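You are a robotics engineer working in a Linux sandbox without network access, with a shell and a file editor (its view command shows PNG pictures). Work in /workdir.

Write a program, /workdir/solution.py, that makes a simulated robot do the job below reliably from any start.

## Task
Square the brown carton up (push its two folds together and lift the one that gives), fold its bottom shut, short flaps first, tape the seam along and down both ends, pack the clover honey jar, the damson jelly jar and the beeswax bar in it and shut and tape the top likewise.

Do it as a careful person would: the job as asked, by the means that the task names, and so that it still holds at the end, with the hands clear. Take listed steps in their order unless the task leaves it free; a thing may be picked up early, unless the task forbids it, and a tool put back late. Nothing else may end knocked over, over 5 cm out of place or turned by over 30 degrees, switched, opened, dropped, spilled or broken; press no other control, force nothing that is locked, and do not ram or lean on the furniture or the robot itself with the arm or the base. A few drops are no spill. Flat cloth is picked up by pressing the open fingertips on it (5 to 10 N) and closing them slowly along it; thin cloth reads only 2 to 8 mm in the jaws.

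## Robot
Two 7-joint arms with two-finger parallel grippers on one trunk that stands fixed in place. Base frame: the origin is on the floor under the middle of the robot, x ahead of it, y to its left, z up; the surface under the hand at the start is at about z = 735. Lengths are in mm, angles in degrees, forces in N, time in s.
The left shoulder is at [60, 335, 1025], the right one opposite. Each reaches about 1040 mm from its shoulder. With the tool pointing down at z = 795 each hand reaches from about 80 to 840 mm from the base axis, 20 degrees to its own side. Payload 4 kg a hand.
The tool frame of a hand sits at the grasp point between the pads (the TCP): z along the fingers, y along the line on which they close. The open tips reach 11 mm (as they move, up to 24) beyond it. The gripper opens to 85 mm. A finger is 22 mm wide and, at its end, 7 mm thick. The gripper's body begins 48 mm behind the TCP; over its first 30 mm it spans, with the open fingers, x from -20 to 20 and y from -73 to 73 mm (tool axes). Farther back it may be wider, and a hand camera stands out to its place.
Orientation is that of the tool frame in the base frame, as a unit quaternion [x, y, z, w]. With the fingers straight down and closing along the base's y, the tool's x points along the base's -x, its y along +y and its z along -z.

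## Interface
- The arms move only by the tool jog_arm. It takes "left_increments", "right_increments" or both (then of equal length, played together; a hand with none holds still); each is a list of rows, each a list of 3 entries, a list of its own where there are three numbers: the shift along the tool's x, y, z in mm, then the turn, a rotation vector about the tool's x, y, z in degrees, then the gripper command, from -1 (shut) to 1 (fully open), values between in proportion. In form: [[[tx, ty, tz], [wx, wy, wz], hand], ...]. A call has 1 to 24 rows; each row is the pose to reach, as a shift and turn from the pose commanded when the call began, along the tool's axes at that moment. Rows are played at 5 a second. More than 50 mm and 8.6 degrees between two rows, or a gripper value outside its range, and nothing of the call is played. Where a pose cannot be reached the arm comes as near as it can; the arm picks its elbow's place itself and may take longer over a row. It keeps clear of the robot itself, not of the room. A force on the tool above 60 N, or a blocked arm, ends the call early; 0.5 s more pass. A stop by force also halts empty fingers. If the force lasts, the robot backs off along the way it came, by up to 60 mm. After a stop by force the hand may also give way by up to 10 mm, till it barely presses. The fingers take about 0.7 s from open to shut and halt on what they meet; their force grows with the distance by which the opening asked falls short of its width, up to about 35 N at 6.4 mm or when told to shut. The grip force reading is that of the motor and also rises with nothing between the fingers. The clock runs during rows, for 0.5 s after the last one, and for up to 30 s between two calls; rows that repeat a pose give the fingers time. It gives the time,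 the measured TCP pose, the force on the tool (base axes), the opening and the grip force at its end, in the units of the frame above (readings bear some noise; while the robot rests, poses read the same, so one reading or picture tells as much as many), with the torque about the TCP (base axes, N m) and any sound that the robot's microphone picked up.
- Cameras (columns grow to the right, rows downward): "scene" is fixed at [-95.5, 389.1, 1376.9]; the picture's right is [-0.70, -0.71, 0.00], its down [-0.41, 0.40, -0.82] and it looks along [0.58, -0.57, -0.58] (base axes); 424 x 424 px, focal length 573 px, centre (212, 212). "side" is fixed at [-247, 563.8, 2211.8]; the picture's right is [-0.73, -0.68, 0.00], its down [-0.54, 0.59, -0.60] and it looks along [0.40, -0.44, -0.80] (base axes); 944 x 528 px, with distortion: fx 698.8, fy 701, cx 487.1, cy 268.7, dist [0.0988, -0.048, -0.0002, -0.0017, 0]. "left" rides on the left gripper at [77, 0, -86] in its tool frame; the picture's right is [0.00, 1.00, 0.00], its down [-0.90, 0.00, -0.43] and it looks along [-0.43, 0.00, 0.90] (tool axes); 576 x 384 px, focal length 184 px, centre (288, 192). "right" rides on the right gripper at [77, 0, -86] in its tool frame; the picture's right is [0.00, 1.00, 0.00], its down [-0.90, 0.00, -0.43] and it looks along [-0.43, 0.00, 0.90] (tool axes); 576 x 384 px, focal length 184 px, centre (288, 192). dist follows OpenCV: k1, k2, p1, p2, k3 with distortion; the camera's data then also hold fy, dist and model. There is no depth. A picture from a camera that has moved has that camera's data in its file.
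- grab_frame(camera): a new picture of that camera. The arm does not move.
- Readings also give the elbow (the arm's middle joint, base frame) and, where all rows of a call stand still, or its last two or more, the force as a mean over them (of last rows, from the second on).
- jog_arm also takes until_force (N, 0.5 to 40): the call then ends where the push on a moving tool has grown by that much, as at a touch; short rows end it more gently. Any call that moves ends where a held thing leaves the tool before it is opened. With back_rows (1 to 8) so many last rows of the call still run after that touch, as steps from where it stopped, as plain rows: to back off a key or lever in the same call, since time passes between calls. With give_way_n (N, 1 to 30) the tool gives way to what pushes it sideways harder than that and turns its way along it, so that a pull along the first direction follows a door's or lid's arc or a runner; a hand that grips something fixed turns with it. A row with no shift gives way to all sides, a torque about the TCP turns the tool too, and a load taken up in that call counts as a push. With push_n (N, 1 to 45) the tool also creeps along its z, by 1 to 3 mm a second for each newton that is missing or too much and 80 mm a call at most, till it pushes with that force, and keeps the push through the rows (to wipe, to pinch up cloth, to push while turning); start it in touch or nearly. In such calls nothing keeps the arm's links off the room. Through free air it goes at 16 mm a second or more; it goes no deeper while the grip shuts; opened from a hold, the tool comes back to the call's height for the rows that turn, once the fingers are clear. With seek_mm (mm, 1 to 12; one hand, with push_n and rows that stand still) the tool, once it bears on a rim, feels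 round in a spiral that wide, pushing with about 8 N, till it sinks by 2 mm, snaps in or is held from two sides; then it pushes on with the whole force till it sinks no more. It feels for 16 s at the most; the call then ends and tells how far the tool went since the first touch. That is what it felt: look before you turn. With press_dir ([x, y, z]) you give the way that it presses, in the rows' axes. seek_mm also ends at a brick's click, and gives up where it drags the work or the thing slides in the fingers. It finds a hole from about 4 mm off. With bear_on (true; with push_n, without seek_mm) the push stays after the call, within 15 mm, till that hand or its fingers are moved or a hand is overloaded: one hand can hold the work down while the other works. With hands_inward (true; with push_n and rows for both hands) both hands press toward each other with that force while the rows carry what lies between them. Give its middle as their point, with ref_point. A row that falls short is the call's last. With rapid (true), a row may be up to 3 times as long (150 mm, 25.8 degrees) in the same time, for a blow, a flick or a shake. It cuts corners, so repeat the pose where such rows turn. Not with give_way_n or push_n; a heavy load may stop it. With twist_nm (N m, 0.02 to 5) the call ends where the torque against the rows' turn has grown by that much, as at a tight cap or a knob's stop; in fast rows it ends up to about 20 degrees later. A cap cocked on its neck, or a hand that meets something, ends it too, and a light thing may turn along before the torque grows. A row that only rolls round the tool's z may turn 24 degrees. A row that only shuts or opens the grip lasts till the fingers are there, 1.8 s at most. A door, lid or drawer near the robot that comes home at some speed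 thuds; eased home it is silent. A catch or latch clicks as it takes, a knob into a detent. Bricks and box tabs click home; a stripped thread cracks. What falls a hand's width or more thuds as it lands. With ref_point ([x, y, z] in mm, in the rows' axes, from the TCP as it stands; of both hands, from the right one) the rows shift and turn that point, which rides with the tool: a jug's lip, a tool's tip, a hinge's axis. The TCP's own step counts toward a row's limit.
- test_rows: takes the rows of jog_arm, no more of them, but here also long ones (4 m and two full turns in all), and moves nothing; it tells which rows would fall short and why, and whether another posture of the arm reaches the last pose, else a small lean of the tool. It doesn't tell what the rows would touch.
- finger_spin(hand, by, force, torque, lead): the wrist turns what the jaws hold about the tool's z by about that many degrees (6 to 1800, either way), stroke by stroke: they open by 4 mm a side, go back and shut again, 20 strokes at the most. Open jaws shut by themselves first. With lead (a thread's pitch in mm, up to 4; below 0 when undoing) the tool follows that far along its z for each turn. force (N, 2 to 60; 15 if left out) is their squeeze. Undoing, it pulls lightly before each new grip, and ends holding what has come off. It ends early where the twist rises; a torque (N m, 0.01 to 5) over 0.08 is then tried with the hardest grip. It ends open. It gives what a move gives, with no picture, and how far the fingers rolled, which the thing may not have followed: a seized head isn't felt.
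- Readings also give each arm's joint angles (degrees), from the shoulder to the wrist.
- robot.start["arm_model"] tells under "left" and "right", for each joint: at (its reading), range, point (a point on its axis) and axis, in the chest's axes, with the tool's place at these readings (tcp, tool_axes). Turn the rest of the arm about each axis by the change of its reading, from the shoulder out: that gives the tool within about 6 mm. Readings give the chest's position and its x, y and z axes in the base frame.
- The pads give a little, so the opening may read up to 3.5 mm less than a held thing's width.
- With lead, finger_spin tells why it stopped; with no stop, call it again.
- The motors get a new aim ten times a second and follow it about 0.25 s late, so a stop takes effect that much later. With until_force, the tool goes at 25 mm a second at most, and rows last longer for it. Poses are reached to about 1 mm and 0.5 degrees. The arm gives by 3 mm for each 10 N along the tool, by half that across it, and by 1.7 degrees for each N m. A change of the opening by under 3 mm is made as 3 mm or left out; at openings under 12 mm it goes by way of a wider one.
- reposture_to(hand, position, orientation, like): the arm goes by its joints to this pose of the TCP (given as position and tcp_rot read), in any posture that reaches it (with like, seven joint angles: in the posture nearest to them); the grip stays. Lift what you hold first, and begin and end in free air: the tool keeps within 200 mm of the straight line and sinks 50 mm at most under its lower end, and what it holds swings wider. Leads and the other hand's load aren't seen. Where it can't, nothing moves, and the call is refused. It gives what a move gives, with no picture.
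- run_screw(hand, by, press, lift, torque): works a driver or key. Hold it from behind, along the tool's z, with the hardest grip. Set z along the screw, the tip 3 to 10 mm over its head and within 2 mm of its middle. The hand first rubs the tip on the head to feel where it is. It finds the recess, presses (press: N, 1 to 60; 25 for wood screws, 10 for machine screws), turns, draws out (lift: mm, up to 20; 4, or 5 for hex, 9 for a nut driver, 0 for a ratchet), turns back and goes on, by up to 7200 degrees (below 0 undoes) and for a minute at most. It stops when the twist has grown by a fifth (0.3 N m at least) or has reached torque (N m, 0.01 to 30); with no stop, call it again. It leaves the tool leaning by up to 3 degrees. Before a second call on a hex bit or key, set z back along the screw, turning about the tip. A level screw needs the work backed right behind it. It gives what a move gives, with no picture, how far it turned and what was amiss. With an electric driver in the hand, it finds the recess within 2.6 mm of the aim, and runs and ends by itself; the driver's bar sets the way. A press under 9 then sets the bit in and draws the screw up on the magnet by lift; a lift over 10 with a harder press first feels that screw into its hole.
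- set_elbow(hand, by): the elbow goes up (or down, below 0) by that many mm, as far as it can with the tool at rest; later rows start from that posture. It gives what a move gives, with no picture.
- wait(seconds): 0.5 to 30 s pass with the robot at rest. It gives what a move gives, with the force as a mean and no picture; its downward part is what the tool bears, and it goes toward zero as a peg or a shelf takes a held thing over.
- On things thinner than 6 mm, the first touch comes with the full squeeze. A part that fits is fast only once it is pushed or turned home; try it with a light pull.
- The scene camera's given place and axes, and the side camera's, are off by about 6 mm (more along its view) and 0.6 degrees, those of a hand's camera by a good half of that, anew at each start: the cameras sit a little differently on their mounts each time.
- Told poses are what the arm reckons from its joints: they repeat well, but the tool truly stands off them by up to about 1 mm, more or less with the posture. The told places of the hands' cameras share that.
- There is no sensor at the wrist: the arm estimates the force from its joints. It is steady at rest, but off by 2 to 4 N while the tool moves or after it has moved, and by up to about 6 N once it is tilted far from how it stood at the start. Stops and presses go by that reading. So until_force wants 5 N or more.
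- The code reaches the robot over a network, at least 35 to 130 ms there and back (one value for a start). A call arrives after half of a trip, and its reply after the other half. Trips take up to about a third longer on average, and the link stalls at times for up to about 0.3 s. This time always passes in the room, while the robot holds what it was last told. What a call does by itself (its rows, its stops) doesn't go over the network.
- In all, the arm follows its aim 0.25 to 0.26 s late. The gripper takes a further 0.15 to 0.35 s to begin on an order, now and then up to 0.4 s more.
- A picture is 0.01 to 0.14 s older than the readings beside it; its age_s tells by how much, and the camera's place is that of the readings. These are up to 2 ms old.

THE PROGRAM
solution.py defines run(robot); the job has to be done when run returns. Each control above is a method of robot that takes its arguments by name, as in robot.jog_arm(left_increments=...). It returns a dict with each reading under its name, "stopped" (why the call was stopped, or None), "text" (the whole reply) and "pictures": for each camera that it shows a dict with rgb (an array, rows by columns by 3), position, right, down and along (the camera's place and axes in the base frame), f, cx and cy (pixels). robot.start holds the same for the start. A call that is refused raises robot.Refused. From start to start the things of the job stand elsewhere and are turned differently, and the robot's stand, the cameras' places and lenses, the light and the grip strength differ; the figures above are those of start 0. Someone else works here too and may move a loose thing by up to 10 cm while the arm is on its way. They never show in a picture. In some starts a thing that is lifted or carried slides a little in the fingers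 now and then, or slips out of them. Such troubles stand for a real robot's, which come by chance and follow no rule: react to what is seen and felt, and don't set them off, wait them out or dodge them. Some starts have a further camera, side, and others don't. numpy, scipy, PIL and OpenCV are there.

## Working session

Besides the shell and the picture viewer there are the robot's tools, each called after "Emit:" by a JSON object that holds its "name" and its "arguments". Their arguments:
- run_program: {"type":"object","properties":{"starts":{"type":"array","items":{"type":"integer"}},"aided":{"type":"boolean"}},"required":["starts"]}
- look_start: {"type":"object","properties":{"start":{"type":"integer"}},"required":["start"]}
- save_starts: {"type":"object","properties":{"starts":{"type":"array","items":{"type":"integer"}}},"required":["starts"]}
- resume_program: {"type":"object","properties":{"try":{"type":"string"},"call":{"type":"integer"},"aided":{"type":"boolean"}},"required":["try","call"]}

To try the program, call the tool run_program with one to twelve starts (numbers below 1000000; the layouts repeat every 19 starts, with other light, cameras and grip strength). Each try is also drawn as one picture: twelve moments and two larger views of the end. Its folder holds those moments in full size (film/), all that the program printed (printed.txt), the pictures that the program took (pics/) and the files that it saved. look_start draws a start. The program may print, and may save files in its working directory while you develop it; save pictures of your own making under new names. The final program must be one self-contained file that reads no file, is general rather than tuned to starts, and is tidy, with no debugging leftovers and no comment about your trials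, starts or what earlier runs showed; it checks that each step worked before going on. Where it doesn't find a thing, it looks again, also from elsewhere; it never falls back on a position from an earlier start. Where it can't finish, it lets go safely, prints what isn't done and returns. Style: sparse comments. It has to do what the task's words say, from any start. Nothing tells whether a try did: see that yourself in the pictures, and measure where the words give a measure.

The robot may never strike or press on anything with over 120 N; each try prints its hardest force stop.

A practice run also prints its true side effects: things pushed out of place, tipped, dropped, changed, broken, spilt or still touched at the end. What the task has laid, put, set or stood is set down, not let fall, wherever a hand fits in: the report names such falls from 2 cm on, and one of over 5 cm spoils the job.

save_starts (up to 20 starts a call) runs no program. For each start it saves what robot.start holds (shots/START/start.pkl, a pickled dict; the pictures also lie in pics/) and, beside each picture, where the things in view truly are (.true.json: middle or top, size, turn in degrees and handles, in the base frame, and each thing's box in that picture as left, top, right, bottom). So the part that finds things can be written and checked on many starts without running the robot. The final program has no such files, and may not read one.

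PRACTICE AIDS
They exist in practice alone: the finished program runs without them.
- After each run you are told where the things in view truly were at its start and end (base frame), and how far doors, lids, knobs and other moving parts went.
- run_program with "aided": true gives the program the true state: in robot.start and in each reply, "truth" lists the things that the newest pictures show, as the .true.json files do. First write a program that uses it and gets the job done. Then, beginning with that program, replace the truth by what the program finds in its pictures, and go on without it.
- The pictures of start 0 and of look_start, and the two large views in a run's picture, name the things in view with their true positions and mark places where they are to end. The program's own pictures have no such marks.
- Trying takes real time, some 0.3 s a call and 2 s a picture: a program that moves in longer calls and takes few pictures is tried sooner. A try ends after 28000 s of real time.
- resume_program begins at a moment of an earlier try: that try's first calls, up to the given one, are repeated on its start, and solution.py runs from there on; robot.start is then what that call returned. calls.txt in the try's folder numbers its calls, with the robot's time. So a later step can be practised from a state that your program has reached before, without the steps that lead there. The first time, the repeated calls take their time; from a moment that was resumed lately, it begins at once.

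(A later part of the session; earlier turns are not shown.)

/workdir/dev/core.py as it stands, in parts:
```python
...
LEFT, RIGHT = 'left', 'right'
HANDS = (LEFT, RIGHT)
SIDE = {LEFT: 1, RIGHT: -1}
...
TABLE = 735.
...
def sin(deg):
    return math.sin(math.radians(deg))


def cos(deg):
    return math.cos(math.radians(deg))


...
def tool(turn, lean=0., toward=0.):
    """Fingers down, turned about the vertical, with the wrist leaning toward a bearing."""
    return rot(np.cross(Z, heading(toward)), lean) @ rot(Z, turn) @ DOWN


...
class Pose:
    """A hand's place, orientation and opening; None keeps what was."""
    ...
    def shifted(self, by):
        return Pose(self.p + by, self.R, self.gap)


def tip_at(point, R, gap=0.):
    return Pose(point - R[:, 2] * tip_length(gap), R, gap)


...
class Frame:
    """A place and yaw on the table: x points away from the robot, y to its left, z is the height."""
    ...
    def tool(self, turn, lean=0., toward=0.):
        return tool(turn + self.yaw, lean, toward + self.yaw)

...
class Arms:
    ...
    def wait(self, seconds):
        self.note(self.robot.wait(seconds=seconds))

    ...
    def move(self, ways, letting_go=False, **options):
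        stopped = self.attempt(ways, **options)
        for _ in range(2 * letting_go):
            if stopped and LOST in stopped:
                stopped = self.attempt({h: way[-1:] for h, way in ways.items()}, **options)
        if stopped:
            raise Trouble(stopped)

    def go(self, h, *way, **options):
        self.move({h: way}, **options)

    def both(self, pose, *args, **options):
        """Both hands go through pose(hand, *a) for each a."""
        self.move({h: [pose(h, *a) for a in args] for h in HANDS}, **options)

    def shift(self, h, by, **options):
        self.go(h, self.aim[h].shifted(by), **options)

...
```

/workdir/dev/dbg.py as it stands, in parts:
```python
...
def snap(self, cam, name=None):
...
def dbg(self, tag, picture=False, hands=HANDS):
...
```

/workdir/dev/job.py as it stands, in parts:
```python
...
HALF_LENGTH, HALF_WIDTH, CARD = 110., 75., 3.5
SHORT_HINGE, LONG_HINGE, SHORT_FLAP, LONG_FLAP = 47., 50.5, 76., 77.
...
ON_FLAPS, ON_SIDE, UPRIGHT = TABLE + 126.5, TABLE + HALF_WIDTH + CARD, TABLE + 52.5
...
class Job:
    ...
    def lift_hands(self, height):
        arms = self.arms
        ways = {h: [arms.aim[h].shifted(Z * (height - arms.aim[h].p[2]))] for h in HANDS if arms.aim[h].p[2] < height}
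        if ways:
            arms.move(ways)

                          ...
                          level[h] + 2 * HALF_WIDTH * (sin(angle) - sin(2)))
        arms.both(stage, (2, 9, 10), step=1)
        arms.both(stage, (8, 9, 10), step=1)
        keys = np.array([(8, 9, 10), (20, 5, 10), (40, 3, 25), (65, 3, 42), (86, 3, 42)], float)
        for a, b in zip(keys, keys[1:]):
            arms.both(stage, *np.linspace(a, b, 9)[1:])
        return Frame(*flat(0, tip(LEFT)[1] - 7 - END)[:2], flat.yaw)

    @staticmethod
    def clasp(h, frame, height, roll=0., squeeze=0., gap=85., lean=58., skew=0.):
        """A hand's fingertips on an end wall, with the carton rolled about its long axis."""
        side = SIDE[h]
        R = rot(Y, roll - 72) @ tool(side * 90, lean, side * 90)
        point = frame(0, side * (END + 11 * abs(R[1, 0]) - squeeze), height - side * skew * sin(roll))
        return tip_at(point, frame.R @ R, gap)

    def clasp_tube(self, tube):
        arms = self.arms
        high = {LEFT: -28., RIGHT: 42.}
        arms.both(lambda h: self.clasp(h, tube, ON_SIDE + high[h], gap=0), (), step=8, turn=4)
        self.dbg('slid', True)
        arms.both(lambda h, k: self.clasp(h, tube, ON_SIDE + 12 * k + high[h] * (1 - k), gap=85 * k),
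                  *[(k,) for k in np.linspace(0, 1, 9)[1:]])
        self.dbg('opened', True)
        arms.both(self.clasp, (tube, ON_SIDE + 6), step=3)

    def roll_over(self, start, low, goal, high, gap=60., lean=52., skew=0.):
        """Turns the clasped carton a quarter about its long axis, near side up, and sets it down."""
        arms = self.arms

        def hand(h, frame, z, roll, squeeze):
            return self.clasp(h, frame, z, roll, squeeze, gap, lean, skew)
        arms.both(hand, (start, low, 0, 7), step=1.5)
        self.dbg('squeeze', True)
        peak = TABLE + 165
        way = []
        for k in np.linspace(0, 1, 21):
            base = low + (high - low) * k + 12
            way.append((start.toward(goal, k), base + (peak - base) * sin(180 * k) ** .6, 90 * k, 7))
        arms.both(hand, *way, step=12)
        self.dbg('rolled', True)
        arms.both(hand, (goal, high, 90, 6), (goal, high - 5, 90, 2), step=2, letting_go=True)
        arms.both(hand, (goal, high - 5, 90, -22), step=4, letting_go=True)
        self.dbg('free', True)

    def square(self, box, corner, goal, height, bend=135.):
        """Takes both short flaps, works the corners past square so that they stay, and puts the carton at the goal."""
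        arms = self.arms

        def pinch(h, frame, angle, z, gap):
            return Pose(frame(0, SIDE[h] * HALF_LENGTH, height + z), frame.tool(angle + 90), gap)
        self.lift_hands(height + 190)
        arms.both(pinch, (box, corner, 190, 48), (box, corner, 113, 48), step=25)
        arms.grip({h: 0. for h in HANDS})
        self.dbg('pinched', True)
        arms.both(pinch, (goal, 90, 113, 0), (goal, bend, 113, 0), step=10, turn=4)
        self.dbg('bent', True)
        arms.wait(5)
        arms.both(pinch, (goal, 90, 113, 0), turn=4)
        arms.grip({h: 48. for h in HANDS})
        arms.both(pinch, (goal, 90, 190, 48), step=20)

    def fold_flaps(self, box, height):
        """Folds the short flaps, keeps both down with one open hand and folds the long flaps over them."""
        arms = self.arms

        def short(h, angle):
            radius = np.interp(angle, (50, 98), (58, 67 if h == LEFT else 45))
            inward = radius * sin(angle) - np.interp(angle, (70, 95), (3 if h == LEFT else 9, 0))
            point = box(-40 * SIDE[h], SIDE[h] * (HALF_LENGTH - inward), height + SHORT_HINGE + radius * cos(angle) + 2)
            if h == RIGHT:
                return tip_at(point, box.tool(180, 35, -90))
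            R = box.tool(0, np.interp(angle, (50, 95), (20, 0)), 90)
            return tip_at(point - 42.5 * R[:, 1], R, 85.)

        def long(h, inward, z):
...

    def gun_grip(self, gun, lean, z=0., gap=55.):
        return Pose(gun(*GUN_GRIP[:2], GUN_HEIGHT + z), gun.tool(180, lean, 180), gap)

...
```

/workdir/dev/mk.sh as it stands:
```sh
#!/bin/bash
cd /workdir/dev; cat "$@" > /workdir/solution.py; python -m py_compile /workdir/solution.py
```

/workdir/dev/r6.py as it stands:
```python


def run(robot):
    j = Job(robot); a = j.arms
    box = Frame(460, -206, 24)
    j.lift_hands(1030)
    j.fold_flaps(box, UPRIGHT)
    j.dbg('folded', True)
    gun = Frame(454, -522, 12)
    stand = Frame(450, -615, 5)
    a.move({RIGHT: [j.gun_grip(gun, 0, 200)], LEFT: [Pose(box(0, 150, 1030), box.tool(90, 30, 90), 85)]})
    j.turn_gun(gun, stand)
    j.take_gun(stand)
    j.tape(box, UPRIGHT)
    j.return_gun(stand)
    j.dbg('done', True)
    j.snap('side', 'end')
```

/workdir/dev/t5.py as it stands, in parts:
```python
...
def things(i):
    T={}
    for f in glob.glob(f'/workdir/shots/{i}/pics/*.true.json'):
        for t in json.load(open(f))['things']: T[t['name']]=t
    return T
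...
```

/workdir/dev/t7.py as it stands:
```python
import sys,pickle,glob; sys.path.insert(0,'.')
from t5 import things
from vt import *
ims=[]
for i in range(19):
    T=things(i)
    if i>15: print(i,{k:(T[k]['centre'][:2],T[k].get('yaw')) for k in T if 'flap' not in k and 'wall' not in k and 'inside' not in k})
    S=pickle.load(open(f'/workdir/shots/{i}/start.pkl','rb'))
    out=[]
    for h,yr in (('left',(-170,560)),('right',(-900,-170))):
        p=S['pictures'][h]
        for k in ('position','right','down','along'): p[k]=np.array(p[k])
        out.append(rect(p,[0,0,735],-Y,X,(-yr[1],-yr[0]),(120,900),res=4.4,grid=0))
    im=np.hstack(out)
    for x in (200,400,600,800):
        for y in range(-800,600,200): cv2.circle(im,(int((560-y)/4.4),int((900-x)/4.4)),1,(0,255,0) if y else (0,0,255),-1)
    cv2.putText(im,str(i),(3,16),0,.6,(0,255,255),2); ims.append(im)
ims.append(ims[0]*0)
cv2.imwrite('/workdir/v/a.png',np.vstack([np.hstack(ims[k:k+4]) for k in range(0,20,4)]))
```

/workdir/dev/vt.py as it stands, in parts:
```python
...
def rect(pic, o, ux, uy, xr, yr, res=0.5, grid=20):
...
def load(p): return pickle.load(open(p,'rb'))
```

Emit:
{"name": "resume_program", "arguments": {"try": "025_start7", "call": 42, "aided": true}}

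```text
start 7: the program ran to its end; ended at 161 s after 75 calls; force stops 0; side effects: none; picture: runs/043_start7/film.png
truly, at the start (base frame, mm): brown carton middle [412.0, -151.0, 737.0], turned -90.0 degrees; clover honey jar middle [482.0, 173.0, 768.0], turned -95.0 degrees; brown carton inside top [367.0, -151.0, 813.0], turned -90.0 degrees; damson jelly jar middle [558.0, 68.0, 768.0], turned 1.0 degrees; beeswax bar middle [346.0, 61.0, 747.0], turned 84.0 degrees; brown carton back top flap middle [500.0, -302.0, 746.0], turned to 0.0 degrees (shut 90.0, open 0.0); brown carton back wall middle [411.0, -301.0, 746.0], turned to 178.0 degrees (shut 90.0, open 0.0); brown carton back bottom flap middle [322.0, -300.0, 746.0], turned to 0.0 degrees (shut 90.0, open 0.0); brown carton front top flap middle [501.0, -152.0, 737.0], turned to 0.0 degrees (shut 90.0, open 0.0); brown carton left top flap middle [497.0, -117.0, 743.0], turned to 0.0 degrees (shut 90.0, open 0.0); brown carton left wall middle [412.0, -116.0, 743.0], turned to 2.0 degrees (shut 90.0, open 0.0); red tape gun middle [444.0, -513.0, 764.0], turned 5.0 degrees; brown carton front bottom flap middle [323.0, -150.0, 737.0], turned to 0.0 degrees (shut 90.0, open 0.0); brown carton left bottom flap middle [327.0, -115.0, 743.0], turned to 0.0 degrees (shut 90.0, open 0.0); carton leaflet middle [759.0, -200.0, 868.0], turned -90.0 degrees
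truly, at the end (base frame, mm): brown carton middle [325.0, -250.0, 861.0], turned -70.0 degrees; clover honey jar middle [482.0, 173.0, 768.0], turned -95.0 degrees; brown carton inside top [398.0, -225.0, 906.0], turned -70.0 degrees; damson jelly jar middle [558.0, 68.0, 768.0], turned 1.0 degrees; beeswax bar middle [346.0, 63.0, 747.0], turned 85.0 degrees; brown carton back bottom flap middle [468.0, -197.0, 950.0], turned to 1.5 degrees (shut 90.0, open 0.0); brown carton front bottom flap middle [325.0, -250.0, 950.0], turned to 0.1 degrees (shut 90.0, open 0.0); brown carton left bottom flap middle [371.0, -148.0, 930.0], turned to 55.7 degrees (shut 90.0, open 0.0); brown carton right bottom flap middle [424.0, -300.0, 930.0], turned to 54.4 degrees (shut 90.0, open 0.0); brown carton back wall middle [469.0, -196.0, 861.0], turned to 89.1 degrees (shut 90.0, open 0.0); brown carton left wall middle [360.0, -118.0, 861.0], turned to 90.9 degrees (shut 90.0, open 0.0); brown carton right wall middle [435.0, -329.0, 861.0], turned to 90.9 degrees (shut 90.0, open 0.0); brown carton back top flap middle [469.0, -196.0, 773.0], turned to -0.5 degrees (shut 90.0, open 0.0); brown carton left top flap middle [360.0, -118.0, 777.0], turned to 0.0 degrees (shut 90.0, open 0.0); brown carton front top flap middle [326.0, -250.0, 773.0], turned to 1.2 degrees (shut 90.0, open 0.0); brown carton right top flap middle [435.0, -329.0, 777.0], turned to 0.1 degrees (shut 90.0, open 0.0)
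truly, parts that move: brown carton back top flap turns from 90 (shut) to 0 (open) degrees: 0 at the start, -2.1 to 0.6 on the way, -0.5 at the end; brown carton back wall turns from 90 (shut) to 0 (open) degrees: 178 at the start, 45.6 to 178 on the way, 89.1 at the end; brown carton back bottom flap turns from 90 (shut) to 0 (open) degrees: 0 at the start, 0 to 12.9 on the way, 1.5 at the end; brown carton front top flap turns from 90 (shut) to 0 (open) degrees: 0 at the start, 0 to 13 on the way, 1.2 at the end; brown carton left top flap turns from 90 (shut) to 0 (open) degrees: 0 at the start, 0 to 0 on the way, 0 at the end; brown carton left wall turns from 90 (shut) to 0 (open) degrees: 2 at the start, 2 to 134.4 on the way, 90.9 at the end; brown carton front bottom flap turns from 90 (shut) to 0 (open) degrees: 0 at the start, 0 to 0.1 on the way, 0.1 at the end; brown carton left bottom flap turns from 90 (shut) to 0 (open) degrees: 0 at the start, 0 to 96.1 on the way, 55.7 at the end
0 [-0.1 -3.8] 2.4 [1.1, 0.1, 95.3, 93.9] 90 [ 1.8 -0.5 -2.7] [-0.3  1.1 -0.4]
6 [-1.4 -4.3] 2.4 [5.8, 0.1, 95.3, 93.9] 90 [ 1.7 -0.6 -0.4] [-0.1  0.6  0.1]
12 [-2.6 -4.3] 2.5 [10.3, 0.1, 95.3, 94.0] 90 [2.4 1.  1.8] [0.2 0.9 0.4]
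18 [-6.4 -4.2] 2.1 [12.2, 0.1, 95.1, 93.8] 90 [3.  2.  0.9] [1.  0.9 0.8]
25 [-12.2  -4.8] 2.1 [12.5, 0.1, 94.7, 93.5] 90 [3.3 2.  2.3] [1.4 0.8 1.5]
33 [-18.9  -5. ] 2.1 [12.9, 0.1, 94.3, 93.2] 89 [5.6 3.1 4.5] [1.5 0.7 2.1]
42 [-32.8  -4. ] -0.6 [8.1, 0.1, 94.9, 93.9] 90 [2.5 0.2 0.8] [0.2 0.6 0.2]
55 [-42.4  -3.4] -1.9 [5.6, 0.1, 95.0, 94.2] 90 [ 5.2 -0.5  2.2] [0.3 0.5 0.2]
70 [-51.4  -2.5] -3.2 [4.4, 0.1, 94.8, 94.1] 90 [2.3 0.7 1.8] [0.7 0.3 0.8]
85 [-59.7  -1.4] -3.8 [4.0, 0.1, 94.8, 94.2] 90 [ 6.  -1.5  3.7] [0.7 0.3 1.5]
98 [-62.6  -0.6] -4.4 [3.5, 0.1, 94.9, 94.4] 90 [ 3.4 -0.3  3. ] [0.9 0.  0.7]
0 [-66.7   0.2] -4.4 [1.5, 0.1, 55.7, 54.4] 90 [-2.   4.   1.3] [-0.   0.1 -0.5]
6 [-66.7   0.2] -4.4 [1.5, 0.1, 55.7, 54.4] 90 [-2.   4.2  1.9] [-0.1  0.3 -0.4]
12 [-66.7   0.2] -4.4 [1.5, 0.1, 55.7, 54.4] 90 [-2.   4.3  2.5] [-0.5  0.  -0.1]
18 [-66.7   0.2] -4.4 [1.5, 0.1, 55.7, 54.4] 90 [-2.9  4.1  0.9] [-0.   0.2 -0.4]
25 [-66.7   0.2] -4.4 [1.5, 0.1, 55.7, 54.4] 90 [-1.9  4.3  1.9] [ 0.  -0.4 -0.4]
33 [-66.7   0.2] -4.4 [1.5, 0.1, 55.7, 54.4] 90 [-4.4  3.9  0.6] [ 0.1  0.1 -0.1]
42 [-66.7   0.2] -4.4 [1.5, 0.1, 55.7, 54.4] 90 [-4.1  4.1  1.5] [ 0.2 -0.3 -0.6]
55 [-66.7   0.2] -4.4 [1.5, 0.1, 55.7, 54.4] 90 [-3.7  3.8  1.1] [-0.2 -0.4 -0.1]
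70 [-66.7   0.2] -4.4 [1.5, 0.1, 55.7, 54.4] 90 [-2.   3.1  0.2] [ 0.4  0.1 -0.1]
85 [-66.2  -0. ] -4.6 [1.5, 0.1, 60.4, 54.4] 90 [-2.7  3.8  3.9] [-0.2 -0.4  0.3]
98 [-65.5   5.1] -5.3 [1.5, 0.1, 69.2, 54.4] 90 [-2.2  3.1  4.1] [-0.3  0.4  0.6]
```

```bash
cd /workdir/dev
python - <<'E'
s=open('/workdir/dev/job.py').read()
a=s.index("    def fold_flaps(")
b=s.index("    def gun_grip(")
s=s[:a]+'''    @staticmethod
    def on_short_flap(h, box, height, angle, radius, x=0., reach=11.):
        inward = radius * sin(angle) - reach * np.clip((90 - angle) / 15, -1, 1)
        return box(x, SIDE[h] * (HALF_LENGTH - inward), height + SHORT_HINGE + radius * cos(angle) + 2)

    def fold_long_flaps(self, hands, box, height, y):
        """Folds the near flap with the left hand, the far one with the right, and keeps them pressed."""
        def tip(h, inward, z):
            point = box(-SIDE[h] * (HALF_WIDTH - inward), y, height + LONG_HINGE + z)
            return tip_at(point, box.tool(90 - SIDE[h] * 90, 45, SIDE[h] * 90))
        self.arms.move({h: [tip(h, 25, 110), tip(h, -30, 110), tip(h, -30, 74)] for h in hands})
        arc = [(a, np.interp(a, (0, 25, 55), (70, 58, 48))) for a in np.linspace(0, 102, 18)]
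        self.arms.move({h: [tip(h, r * sin(a) - 14 * cos(a), r * cos(a) + 7 * sin(a)) for a, r in arc] for h in hands}, step=10)

    def leave_long_flaps(self, box):
        arms = self.arms
        arms.wait(15)
        arms.both(lambda h, out, up: arms.aim[h].shifted(box.R @ (-SIDE[h] * out, 0, up)), (8, 35), (25, 75), (28, 135), step=20)

    def fold_bottom(self, box):
        """Bends the short flaps far enough in to stay level, then folds the long flaps over them."""
        arms = self.arms

        def tip(h, angle):
            point = self.on_short_flap(h, box, ON_FLAPS, angle, 56)
            return tip_at(point, box.tool(90, np.interp(angle, (105, 150), (22, 10)), SIDE[h] * 90))
        arms.both(lambda h: tip(h, -20).shifted(Z * 70), ())
        arms.both(tip, *[(a,) for a in np.linspace(-20, 150, 22)], step=12)
        self.dbg('deep', True)
        arms.wait(10)
        arms.both(lambda h: arms.aim[h].shifted(Z * 175), (), step=15)
        self.dbg('short', True)
        self.fold_long_flaps(HANDS, box, ON_FLAPS, 0)
        self.dbg('long', True)
        self.leave_long_flaps(box)

    def fold_top(self, box):
        """One open hand keeps both short flaps down on the jars until the first long flap lies over them."""
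        arms = self.arms

        def tip(h, angle):
            if h == RIGHT:
                point = self.on_short_flap(h, box, UPRIGHT, angle, np.interp(angle, (50, 98), (58, 45)), 40, 9)
                return tip_at(point, box.tool(180, 40, -90))
            point = self.on_short_flap(h, box, UPRIGHT, angle, np.interp(angle, (50, 98), (58, 68)), -33, 1)
            R = box.tool(0, np.interp(angle, (50, 95), (20, 0)), 90)
            return tip_at(point - 42.5 * R[:, 1], R, 85.)
        arms.both(lambda h: tip(h, -22).shifted(Z * 70), ())
        arms.both(tip, *[(a,) for a in np.linspace(-22, 98, 18)], step=12)
        arms.shift(RIGHT, Z * 100, step=15)
        arms.go(LEFT, tip_at(box(-33, 0, TABLE + 71), box.tool(0), 85.), step=4)
        self.dbg('short', True)
        self.fold_long_flaps([RIGHT], box, UPRIGHT, -45)
        self.dbg('far', True)
        arms.shift(LEFT, Z * 125, step=15)
        self.fold_long_flaps([LEFT], box, UPRIGHT, -15)
        self.dbg('long', True)
        self.leave_long_flaps(box)

'''+s[b:]
open('/workdir/dev/job.py','w').write(s)
E
sed -i 's/j.fold_flaps(box, UPRIGHT)/j.fold_top(box)/; s/j.dbg(.folded., True)/box, _ = box_from_truth(j.dbg("folded", True))/' r6.py
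./mk.sh core.py job.py dbg.py r6.py
```

```text
(no output)
```

Emit:
{"name": "resume_program", "arguments": {"try": "040_start7", "call": 165, "aided": true}}

```text
start 7: the program ran to its end; ended at 544 s after 64 calls; force stops 0; side effects: none; picture: runs/044_start7/film.png
truly, at the start (base frame, mm): brown carton middle [412.0, -151.0, 737.0], turned -90.0 degrees; clover honey jar middle [482.0, 173.0, 768.0], turned -95.0 degrees; brown carton inside top [367.0, -151.0, 813.0], turned -90.0 degrees; damson jelly jar middle [558.0, 68.0, 768.0], turned 1.0 degrees; beeswax bar middle [346.0, 61.0, 747.0], turned 84.0 degrees; brown carton back top flap middle [500.0, -302.0, 746.0], turned to 0.0 degrees (shut 90.0, open 0.0); brown carton back wall middle [411.0, -301.0, 746.0], turned to 178.0 degrees (shut 90.0, open 0.0); brown carton back bottom flap middle [322.0, -300.0, 746.0], turned to 0.0 degrees (shut 90.0, open 0.0); brown carton front top flap middle [501.0, -152.0, 737.0], turned to 0.0 degrees (shut 90.0, open 0.0); brown carton left top flap middle [497.0, -117.0, 743.0], turned to 0.0 degrees (shut 90.0, open 0.0); brown carton left wall middle [412.0, -116.0, 743.0], turned to 2.0 degrees (shut 90.0, open 0.0); red tape gun middle [444.0, -513.0, 764.0], turned 5.0 degrees; brown carton front bottom flap middle [323.0, -150.0, 737.0], turned to 0.0 degrees (shut 90.0, open 0.0); brown carton left bottom flap middle [327.0, -115.0, 743.0], turned to 0.0 degrees (shut 90.0, open 0.0); carton leaflet middle [759.0, -200.0, 868.0], turned -90.0 degrees
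truly, at the end (base frame, mm): brown carton middle [530.0, -173.0, 787.0], turned -66.0 degrees; clover honey jar middle [431.0, -140.0, 775.0], turned -151.0 degrees; brown carton inside top [460.0, -205.0, 743.0], turned -66.0 degrees; damson jelly jar middle [492.0, -275.0, 775.0], turned 25.0 degrees; beeswax bar middle [462.0, -208.0, 754.0], turned 114.0 degrees; red tape gun middle [450.0, -615.0, 764.0], turned 5.0 degrees; brown carton left top flap middle [431.0, -139.0, 834.0], turned to 90.0 degrees (shut 90.0, open 0.0); brown carton left wall middle [415.0, -104.0, 787.0], turned to 88.4 degrees (shut 90.0, open 0.0); brown carton front top flap middle [495.0, -189.0, 838.0], turned to 90.3 degrees (shut 90.0, open 0.0); brown carton back top flap middle [426.0, -224.0, 838.0], turned to 90.3 degrees (shut 90.0, open 0.0); brown carton right wall middle [506.0, -309.0, 787.0], turned to 88.4 degrees (shut 90.0, open 0.0); brown carton left bottom flap middle [431.0, -139.0, 740.0], turned to 89.7 degrees (shut 90.0, open 0.0); brown carton right top flap middle [490.0, -274.0, 834.0], turned to 90.0 degrees (shut 90.0, open 0.0); brown carton back wall middle [391.0, -240.0, 787.0], turned to 91.6 degrees (shut 90.0, open 0.0); brown carton right bottom flap middle [490.0, -274.0, 740.0], turned to 89.7 degrees (shut 90.0, open 0.0); brown carton front bottom flap middle [495.0, -189.0, 737.0], turned to 90.0 degrees (shut 90.0, open 0.0)
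truly, parts that move: brown carton back top flap turns from 90 (shut) to 0 (open) degrees: 0 at the start, 0 to 90.3 on the way, 90.3 at the end; brown carton back wall turns from 90 (shut) to 0 (open) degrees: 178 at the start, 91.6 to 178 on the way, 91.6 at the end; brown carton back bottom flap turns from 90 (shut) to 0 (open) degrees: 0 at the start, 0 to 90.2 on the way, 90 at the end; brown carton front top flap turns from 90 (shut) to 0 (open) degrees: 0 at the start, 0 to 91.1 on the way, 90.3 at the end; brown carton left top flap turns from 90 (shut) to 0 (open) degrees: 0 at the start, 0 to 110.1 on the way, 90 at the end; brown carton left wall turns from 90 (shut) to 0 (open) degrees: 2 at the start, 2 to 88.4 on the way, 88.4 at the end; brown carton front bottom flap turns from 90 (shut) to 0 (open) degrees: 0 at the start, 0 to 90.2 on the way, 90 at the end; brown carton left bottom flap turns from 90 (shut) to 0 (open) degrees: 0 at the start, 0 to 89.9 on the way, 89.7 at the end
22 ez 1295.9
   ST bbf=90.0 btf=90.3 fbf=90.0 ftf=90.3 lbf=89.7 ltf=90.0 lw=88.4 rbf=89.7 rtf=90.0 | F [529.0, -172.0, 787.0] -66.0 90 | wall [414.0, -103.0, 787.0]   | clover [431.0, -138.0, 775.0] -151.0 0 | damson [491.0, -274.0, 775.0] 25.0 0 | beeswax [461.0, -207.0, 754.0] 114.0 0 | red [490.0, -275.0, 993.0] 138.0 90
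[edgeB roller [ -0.9 131.2  -2.5]] t=506.9 ['rip', 'rip', 'rip', 'rip']
   r [354.7  28.1 978. ] lag [-1.  -0.2 -2.4] F [ 2.4 -0.4 -3.9] T [-0.   0.4  0.1] 21.8 57 45 -46 108 80 102 89 ez 1324.1
   ST bbf=90.0 btf=90.3 fbf=90.0 ftf=90.3 lbf=89.7 ltf=90.0 lw=88.4 rtf=90.0 | box 460 -206 23.9 | clover [431.0, -138.0, 775.0] -151.0 0 | damson [491.0, -274.0, 775.0] 25.0 0 | beeswax [461.0, -207.0, 754.0] 114.0 0 | red [373.0, -14.0, 964.0] -66.0 90
[give 6.3 roller [ -2.1 125.8  -7.2]] t=509.2 ['rip']
   r [356.9  20.2 975.6] lag [-3.5  2.4 -1.8] F [ 1.6  2.7 -4.1] T [0.8 0.8 0.4] 21.8 56 44 -45 110 79 100 88 ez 1333.0
[wallB roller [ -2.  125.8 -59.6]] t=512.1 ['rip', 'snap', 'rip']
   r [357.   20.  923.4] lag [-3.4  2.2 -1. ] F [ 1.2  4.6 -4.5] T [0.6 0.7 0.1] 21.8 58 50 -42 111 82 98 81 ez 1299.0
   ST bbf=90.0 btf=90.3 fbf=90.0 ftf=90.3 lbf=89.7 ltf=90.0 lw=88.4 rtf=90.0 | box 460 -206 23.9 | clover [431.0, -140.0, 775.0] -151.0 0 | damson [492.0, -275.0, 775.0] 25.0 0 | beeswax [462.0, -208.0, 754.0] 114.0 0 | red [375.0, -22.0, 908.0] -67.0 90
[cut-40 roller [ -1.5 127.3 -60. ]] t=514.4 ['snap']
   r [369.8  -8.4 945.3] lag [-3.5  3.  -2. ] F [-1.6  4.6 -4.9] T [0.8 0.6 0.4] 21.8 48 40 -48 120 83 88 76 ez 1352.1
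[off roller [ -1.  170.2  38.1]] t=517.8 
   r [ 369.6   -6.1 1059.6] lag [-1.7  0.7 -2.2] F [ 2.3  1.8 -6.1] T [-0.1  0.4 -0.1] 21.8 30 19 -60 114 72 76 93 ez 1424.1
   ST bbf=90.0 btf=90.3 fbf=90.0 ftf=90.3 lbf=89.7 ltf=90.0 lw=88.4 rtf=90.0 | box 460 -206 23.9 | clover [431.0, -140.0, 775.0] -151.0 0 | damson [492.0, -275.0, 775.0] 25.0 0 | beeswax [462.0, -208.0, 754.0] 114.0 0 | red [383.0, -38.0, 1026.0] -67.0 90
[done] t=543.5 
   l [ 413.7   47.5 1060. ] lag [0.8 0.2 0.2] F [-3.   1.3  0.6] T [-0.1 -0.3  0.1] 0.0 -25 29 -84 97 28 62 3 ez 1395.1
   r [ 407.4 -635.3  884.4] lag [-0.2 -0.5  0.4] F [ 2.4  0.1 -1.1] T [-0.2  0.3  0.2] 55.1 65 -52 112 126 29 11 44 ez 1286.0
   ST btf=90.3 fbf=90.0 ftf=90.3 lbf=89.7 ltf=90.0 lw=88.4 rbf=89.7 rtf=90.0 | box 460 -206 23.9 | clover [431.0, -140.0, 775.0] -151.0 0 | damson [492.0, -275.0, 775.0] 25.0 0 | beeswax [462.0, -208.0, 754.0] 114.0 0 | red [450.0, -615.0, 764.0] 5.0 0
```

```bash
cd /workdir/dev; head -34 ../runs/044_start7/printed.txt | cut -c1-170
cat > r4.py <<'E'


def run(robot):
    j = Job(robot); a = j.arms
    box = Frame(460, -206, 24)
    j.lift_hands(1000)
    a.move({LEFT: [Pose(box(0, 240, 900), box.tool(90, 35, 90), 85)], RIGHT: [Pose(box(0, -240, 900), box.tool(-90, 35, -90), 85)]})
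    j.snap('left', 'endB'); j.snap('right', 'endA')
    a.move({LEFT: [Pose(box(0, 300, 1000), box.tool(90, 0, 90), 85)], RIGHT: [Pose(box(0, -80, 960), box.tool(-90, 0, -90), 85)]})
    j.snap('right', 'top')
E
./mk.sh core.py job.py dbg.py r4.py; tail -1 ../runs/044_start7/calls.txt
```

```text
[short] t=396.4 
   l [ 430.8 -219.9  821.9] lag [ 0.9 -0.5  4.9] F [-0.7  0.5  8.5] T [ 0.  -0.2  0.1] 85.5 41 69 -52 47 48 80 80 ez 1181.8
   r [ 526.5 -259.6  947.1] lag [-1.  -0.3 -1.6] F [-2.5  1.2 -1.3] T [-0.1  0.1 -0.1] 0.0 -38 55 -56 75 5 80 15 ez 1273.0
   ST bbf=90.2 btf=0.7 fbf=90.2 ftf=0.9 lbf=89.9 ltf=110.1 lw=88.4 rbf=89.9 rtf=110.7 | box 460 -205 24.0 | clover [431.0, -138.0, 775.0] -151.0 0 | damson [491.0, -274.0
[far] t=402.5 
   l [ 430.7 -219.9  821.6] lag [ 0.8 -0.5  4.6] F [-0.4  0.   8.2] T [ 0.1 -0.2  0.1] 85.5 41 69 -52 47 48 80 80 ez 1181.0
   r [ 509.1 -252.   858.8] lag [0.9 0.4 6.9] F [-0.3 -0.3 13.9] T [ 0.4  0.2 -0. ] 0.0 -40 63 -54 82 6 70 20 ez 1218.1
   ST bbf=90.2 btf=0.7 fbf=90.2 ftf=91.1 lbf=89.8 ltf=110.1 lw=88.4 rbf=89.9 rtf=110.9 | box 460 -206 23.9 | clover [431.0, -138.0, 775.0] -151.0 0 | damson [491.0, -275.
[long] t=412.4 
   l [ 434.5 -215.1  858.9] lag [-1.7 -0.7  7. ] F [-8.   4.3 12.4] T [-0.2 -0.3  0.3] 0.0 17 56 -55 104 121 26 5 ez 1260.9
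   r [ 509.3 -252.1  859.4] lag [1.1 0.3 7.5] F [ 0.2 -0.3 15. ] T [ 0.4  0.3 -0. ] 0.0 -39 63 -54 82 6 70 20 ez 1217.9
   ST bbf=90.1 btf=90.3 fbf=90.1 ftf=90.3 lbf=89.8 ltf=90.0 lw=88.4 rbf=89.8 rtf=90.0 | box 460 -206 23.9 | clover [431.0, -138.0, 775.0] -151.0 0 | damson [491.0, -275.0
[folded] t=430.5 
   l [ 411.4 -224.8  986.7] lag [ 0.8  1.  -0.2] F [-4.1  2.6 -0.4] T [-0.3 -0.5  0.3] 0.0 17 41 -59 99 78 26 37 ez 1344.9
   r [ 532.7 -240.8  985.9] lag [-1.1  0.3 -1. ] F [-3.5 -1.2 -3.1] T [ 0.5  0.2 -0.4] 0.0 -36 55 -57 70 0 86 13 ez 1269.9
   ST bbf=90.1 btf=52.7 fbf=90.1 ftf=52.5 lbf=89.8 ltf=88.3 lw=88.4 rbf=89.8 rtf=88.3 | box 460 -206 23.9 | clover [431.0, -138.0, 775.0] -151.0 0 | damson [491.0, -275.0
[gun] t=451.6 
   r [ 406.9 -635.8  764. ] lag [-0.7 -1.  -0. ] F [ 1.4 -1.6 -0.4] T [-0.1  0.4  0.3] 21.8 -100 63 -47 124 37 -6 46 ez 1217.9
[give 6.1 roller [  -1.1 -125.6  -57.9]] t=474.5 ['rip']
   r [ 546.7 -404.3  946.2] lag [ 0.1 -2.5  0.2] F [ 2.4 -6.3 -5.8] T [-0.4 -0.1  0.6] 21.8 -78 84 -107 113 73 56 160 ez 1074.1
[upA roller [  -1.3 -125.1   -3.3]] t=477.5 ['snap', 'rip', 'rip']
   r [ 546.6 -403.5 1001. ] lag [-0.  -1.7 -1. ] F [ 2.3 -3.3 -6.8] T [-0.7 -0.1  0.3] 21.8 -77 79 -113 109 67 60 160 ez 1108.2
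[half roller [  0.7 -24.5  13.5]] t=485.6 ['rip', 'rip', 'rip', 'rip']
   r [ 483.1 -260.  1038.1] lag [-0.3 -0.6  2.8] F [ 1.9 -3.5  4.2] T [0.5 0.2 0.5] 21.8 -70 51 -116 129 82 51 122 ez 1295.9
   ST bbf=90.0 btf=90.3 fbf=90.0 ftf=90.3 lbf=89.7 ltf=90.0 lw=88.4 rbf=89.7 rtf=90.0 | F [529.0, -172.0, 787.0] -66.0 90 | wall [414.0, -103.0, 787.0]   | clover [431.0,
[edgeB roller [ -0.9 131.2  -2.5]] t=506.9 ['rip', 'rip', 'rip', 'rip']
   r [354.7  28.1 978. ] lag [-1.  -0.2 -2.4] F [ 2.4 -0.4 -3.9] T [-0.   0.4  0.1] 21.8 57 45 -46 108 80 102 89 ez 1324.1
   ST bbf=90.0 btf=90.3 fbf=90.0 ftf=90.3 lbf=89.7 ltf=90.0 lw=88.4 rtf=90.0 | box 460 -206 23.9 | clover [431.0, -138.0, 775.0] -151.0 0 | damson [491.0, -274.0, 775.0] 
[give 6.3 roller [ -2.1 125.8  -7.2]] t=509.2 ['rip']
   r [356.9  20.2 975.6] lag [-3.5  2.4 -1.8] F [ 1.6  2.7 -4.1] T [0.8 0.8 0.4] 21.8 56 44 -45 110 79 100 88 ez 1333.0
[wallB roller [ -2.  125.8 -59.6]] t=512.1 ['rip', 'snap', 'rip']
   r [357.   20.  923.4] lag [-3.4  2.2 -1. ] F [ 1.2  4.6 -4.5] T [0.6 0.7 0.1] 21.8 58 50 -42 111 82 98 81 ez 1299.0
   ST bbf=90.0 btf=90.3 fbf=90.0 ftf=90.3 lbf=89.7 ltf=90.0 lw=88.4 rtf=90.0 | box 460 -206 23.9 | clover [431.0, -140.0, 775.0] -151.0 0 | damson [492.0, -275.0, 775.0] 
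[cut-40 roller [ -1.5 127.3 -60. ]] t=514.4 ['snap']
229 543.7 s grab_frame
```

Emit:
{"name": "resume_program", "arguments": {"try": "044_start7", "call": 229, "aided": true}}

```text
start 7: the program ran to its end; ended at 553 s after 6 calls; force stops 0; side effects: none; picture: runs/045_start7/film.png
truly, at the start (base frame, mm): brown carton middle [412.0, -151.0, 737.0], turned -90.0 degrees; clover honey jar middle [482.0, 173.0, 768.0], turned -95.0 degrees; brown carton inside top [367.0, -151.0, 813.0], turned -90.0 degrees; damson jelly jar middle [558.0, 68.0, 768.0], turned 1.0 degrees; beeswax bar middle [346.0, 61.0, 747.0], turned 84.0 degrees; brown carton back top flap middle [500.0, -302.0, 746.0], turned to 0.0 degrees (shut 90.0, open 0.0); brown carton back wall middle [411.0, -301.0, 746.0], turned to 178.0 degrees (shut 90.0, open 0.0); brown carton back bottom flap middle [322.0, -300.0, 746.0], turned to 0.0 degrees (shut 90.0, open 0.0); brown carton front top flap middle [501.0, -152.0, 737.0], turned to 0.0 degrees (shut 90.0, open 0.0); brown carton left top flap middle [497.0, -117.0, 743.0], turned to 0.0 degrees (shut 90.0, open 0.0); brown carton left wall middle [412.0, -116.0, 743.0], turned to 2.0 degrees (shut 90.0, open 0.0); red tape gun middle [444.0, -513.0, 764.0], turned 5.0 degrees; brown carton front bottom flap middle [323.0, -150.0, 737.0], turned to 0.0 degrees (shut 90.0, open 0.0); brown carton left bottom flap middle [327.0, -115.0, 743.0], turned to 0.0 degrees (shut 90.0, open 0.0); carton leaflet middle [759.0, -200.0, 868.0], turned -90.0 degrees
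truly, at the end (base frame, mm): brown carton middle [530.0, -173.0, 787.0], turned -66.0 degrees; brown carton right top flap middle [490.0, -274.0, 834.0], turned to 90.0 degrees (shut 90.0, open 0.0); brown carton back top flap middle [426.0, -224.0, 838.0], turned to 90.3 degrees (shut 90.0, open 0.0); brown carton front top flap middle [495.0, -189.0, 838.0], turned to 90.3 degrees (shut 90.0, open 0.0); brown carton right wall middle [506.0, -309.0, 787.0], turned to 88.4 degrees (shut 90.0, open 0.0); brown carton left top flap middle [431.0, -139.0, 834.0], turned to 90.0 degrees (shut 90.0, open 0.0); brown carton back wall middle [391.0, -240.0, 787.0], turned to 91.6 degrees (shut 90.0, open 0.0); brown carton left wall middle [415.0, -104.0, 787.0], turned to 88.4 degrees (shut 90.0, open 0.0); carton leaflet middle [759.0, -200.0, 868.0], turned -90.0 degrees; red tape gun middle [450.0, -615.0, 764.0], turned 5.0 degrees
truly, parts that move: brown carton back top flap turns from 90 (shut) to 0 (open) degrees: 0 at the start, 0 to 90.3 on the way, 90.3 at the end; brown carton back wall turns from 90 (shut) to 0 (open) degrees: 178 at the start, 91.6 to 178 on the way, 91.6 at the end; brown carton back bottom flap turns from 90 (shut) to 0 (open) degrees: 0 at the start, 0 to 90.2 on the way, 90 at the end; brown carton front top flap turns from 90 (shut) to 0 (open) degrees: 0 at the start, 0 to 91.1 on the way, 90.3 at the end; brown carton left top flap turns from 90 (shut) to 0 (open) degrees: 0 at the start, 0 to 110.1 on the way, 90 at the end; brown carton left wall turns from 90 (shut) to 0 (open) degrees: 2 at the start, 2 to 88.4 on the way, 88.4 at the end; brown carton front bottom flap turns from 90 (shut) to 0 (open) degrees: 0 at the start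, 0 to 90.2 on the way, 90 at the end; brown carton left bottom flap turns from 90 (shut) to 0 (open) degrees: 0 at the start, 0 to 89.9 on the way, 89.7 at the end
```

```bash
cd /workdir/dev; cat > t10.py <<'E'
import sys,glob
from vt import *
exec(open('core.py').read())
r=sorted(glob.glob('/workdir/runs/*'))[-1]+'/'
box=Frame(*map(float,sys.argv[1:4])); zc=float(sys.argv[4])
def P(n):
    p=load(r+n+'.pkl')['pic']
    for k in ('position','right','down','along'): p[k]=np.array(p[k])
    return p
i1=rect(P('endA'),box(0,-113.5,zc),box.R@X,Z,(-90,90),(-70,70),res=.4)
i2=rect(P('endB'),box(0,113.5,zc),-box.R@X,Z,(-90,90),(-70,70),res=.4)
i3=rect(P('top'),box(0,0,zc+52),box.R@-Y,box.R@X,(-180,180),(-90,90),res=.4)
cv2.imwrite('/workdir/v/a.png',np.vstack([np.hstack([i1,i2]),i3]))
E
python t10.py 460 -206 24 787.5
```

```text
(no output)
```

View /workdir/v/a.png

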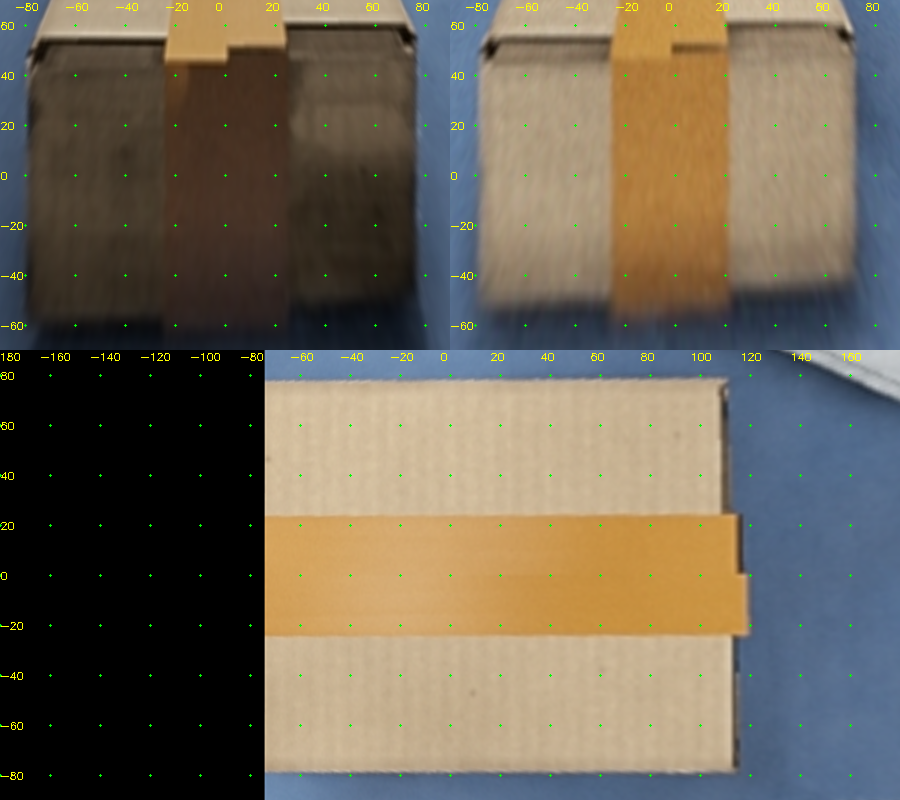

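```bash
cd /workdir/dev
python t7.py > /dev/null; cp ../v/a.png ../v/layouts.png; python - <<'E'
import cv2,numpy as np
a=cv2.imread('/workdir/shots/3/pics/000_right.png'); b=cv2.imread('/workdir/shots/15/pics/000_left.png')
import pickle
ims=[]
for i,h in ((3,'right'),(15,'left'),(12,'right'),(5,'left')):
    S=pickle.load(open(f'/workdir/shots/{i}/start.pkl','rb')); ims.append(np.ascontiguousarray(S['pictures'][h]['rgb'][:,:,::-1]))
cv2.imwrite('/workdir/v/a.png',np.vstack([np.hstack(ims[:2]),np.hstack(ims[2:])]))
E
```

```text
(no output)
```

View /workdir/v/a.png

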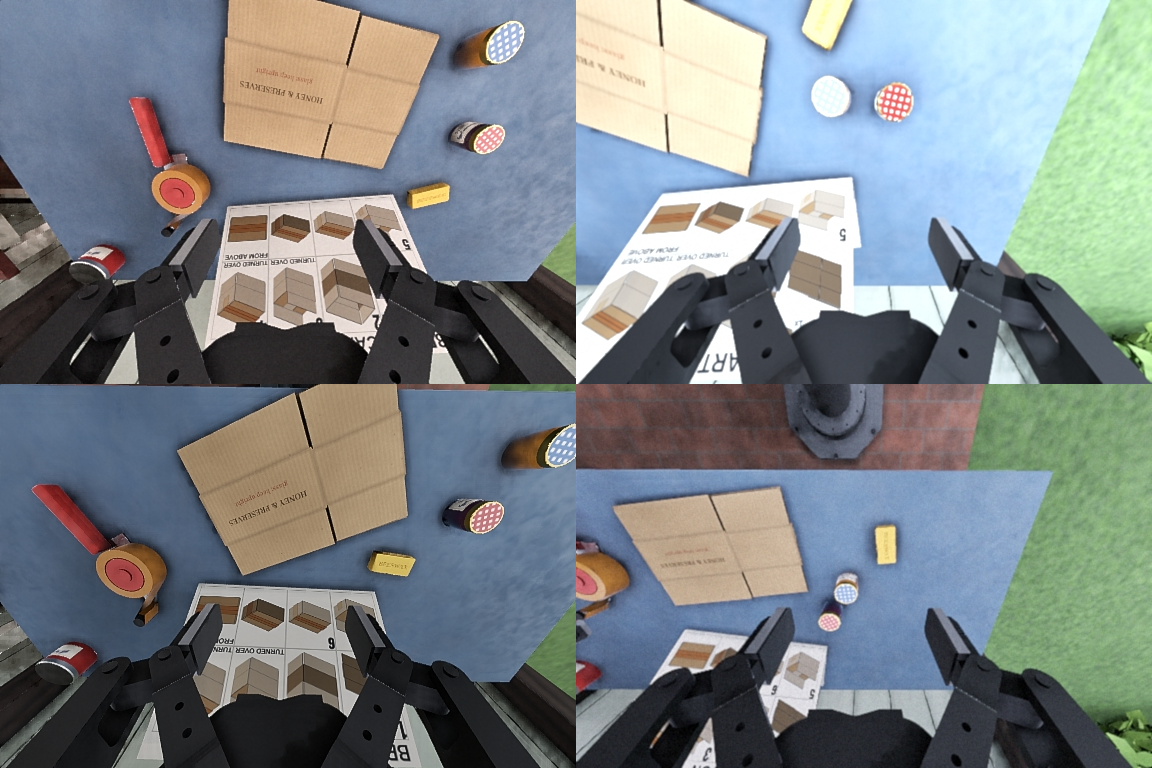

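View /workdir/v/layouts.png

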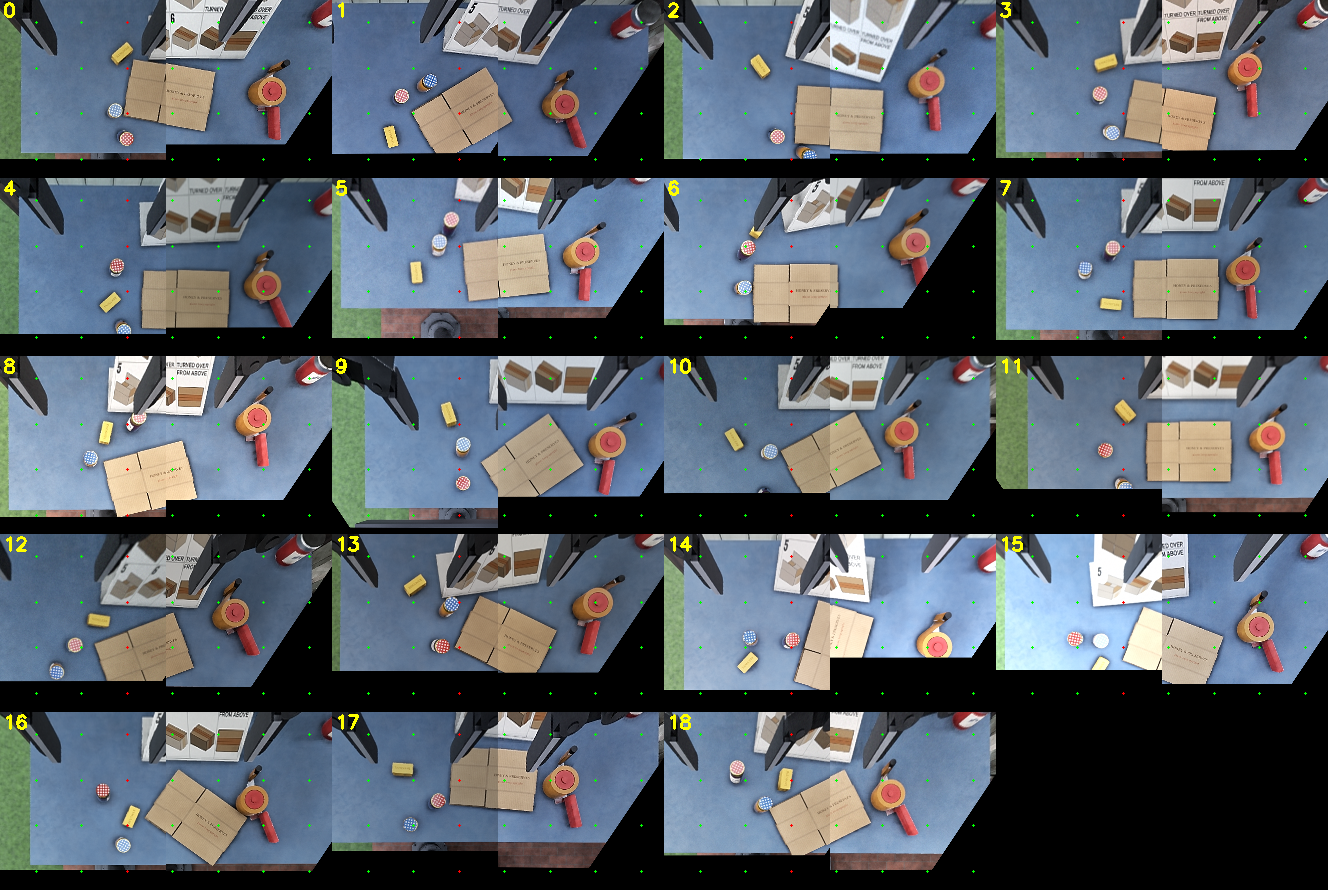

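```bash
cd /workdir/dev; python - <<'E'
import pickle,numpy as np
S=pickle.load(open('/workdir/shots/3/start.pkl','rb'))
p=S['pictures']['left']; print({k:v for k,v in p.items() if k!='rgb'}); print(S['left_tcp_rot'],S['left_position'])
E
cat > t11.py <<'E'
from vt import *
from t5 import things
ims=[]
for i in (12,3,8):
    S=load(f'/workdir/shots/{i}/start.pkl'); p=S['pictures']['right']
    for k in ('position','right','down','along'): p[k]=np.array(p[k])
    T=things(i); g=T['red tape gun']; a=np.radians(g['yaw']); print(p['position'],g['centre'])
    ux=np.array([np.cos(a),np.sin(a),0]); uy=np.array([-np.sin(a),np.cos(a),0])
    ims.append(rect(p,[*g['centre'][:2],780],ux,uy,(-180,180),(-80,80),res=.5))
cv2.imwrite('/workdir/v/a.png',np.vstack(ims))
E
python t11.py
```

```text
{'position': array([ 358.7,  150.3, 1139.4]), 'right': array([-1.4e-03,  1.0e+00, -8.0e-04]), 'down': array([0.9014, 0.0016, 0.433 ]), 'along': array([ 4.330e-01, -1.000e-04, -9.014e-01]), 'f': 184.5, 'cx': 288.0, 'cy': 192.0, 'age_s': 0.014}
[0.0, 1.0, 0.0, 0.001] [435.0, 149.4, 1053.4]
[ 374.3  -95.7 1120.7] [508.0, -447.0, 764.0]Traceback (most recent call last):
  File "/workdir/dev/t11.py", line 7, in <module>
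    T=things(i); g=T['red tape gun']; a=np.radians(g['yaw']); print(p['position'],g['centre'])
                   ~^^^^^^^^^^^^^^^^
KeyError: 'red tape gun'
```

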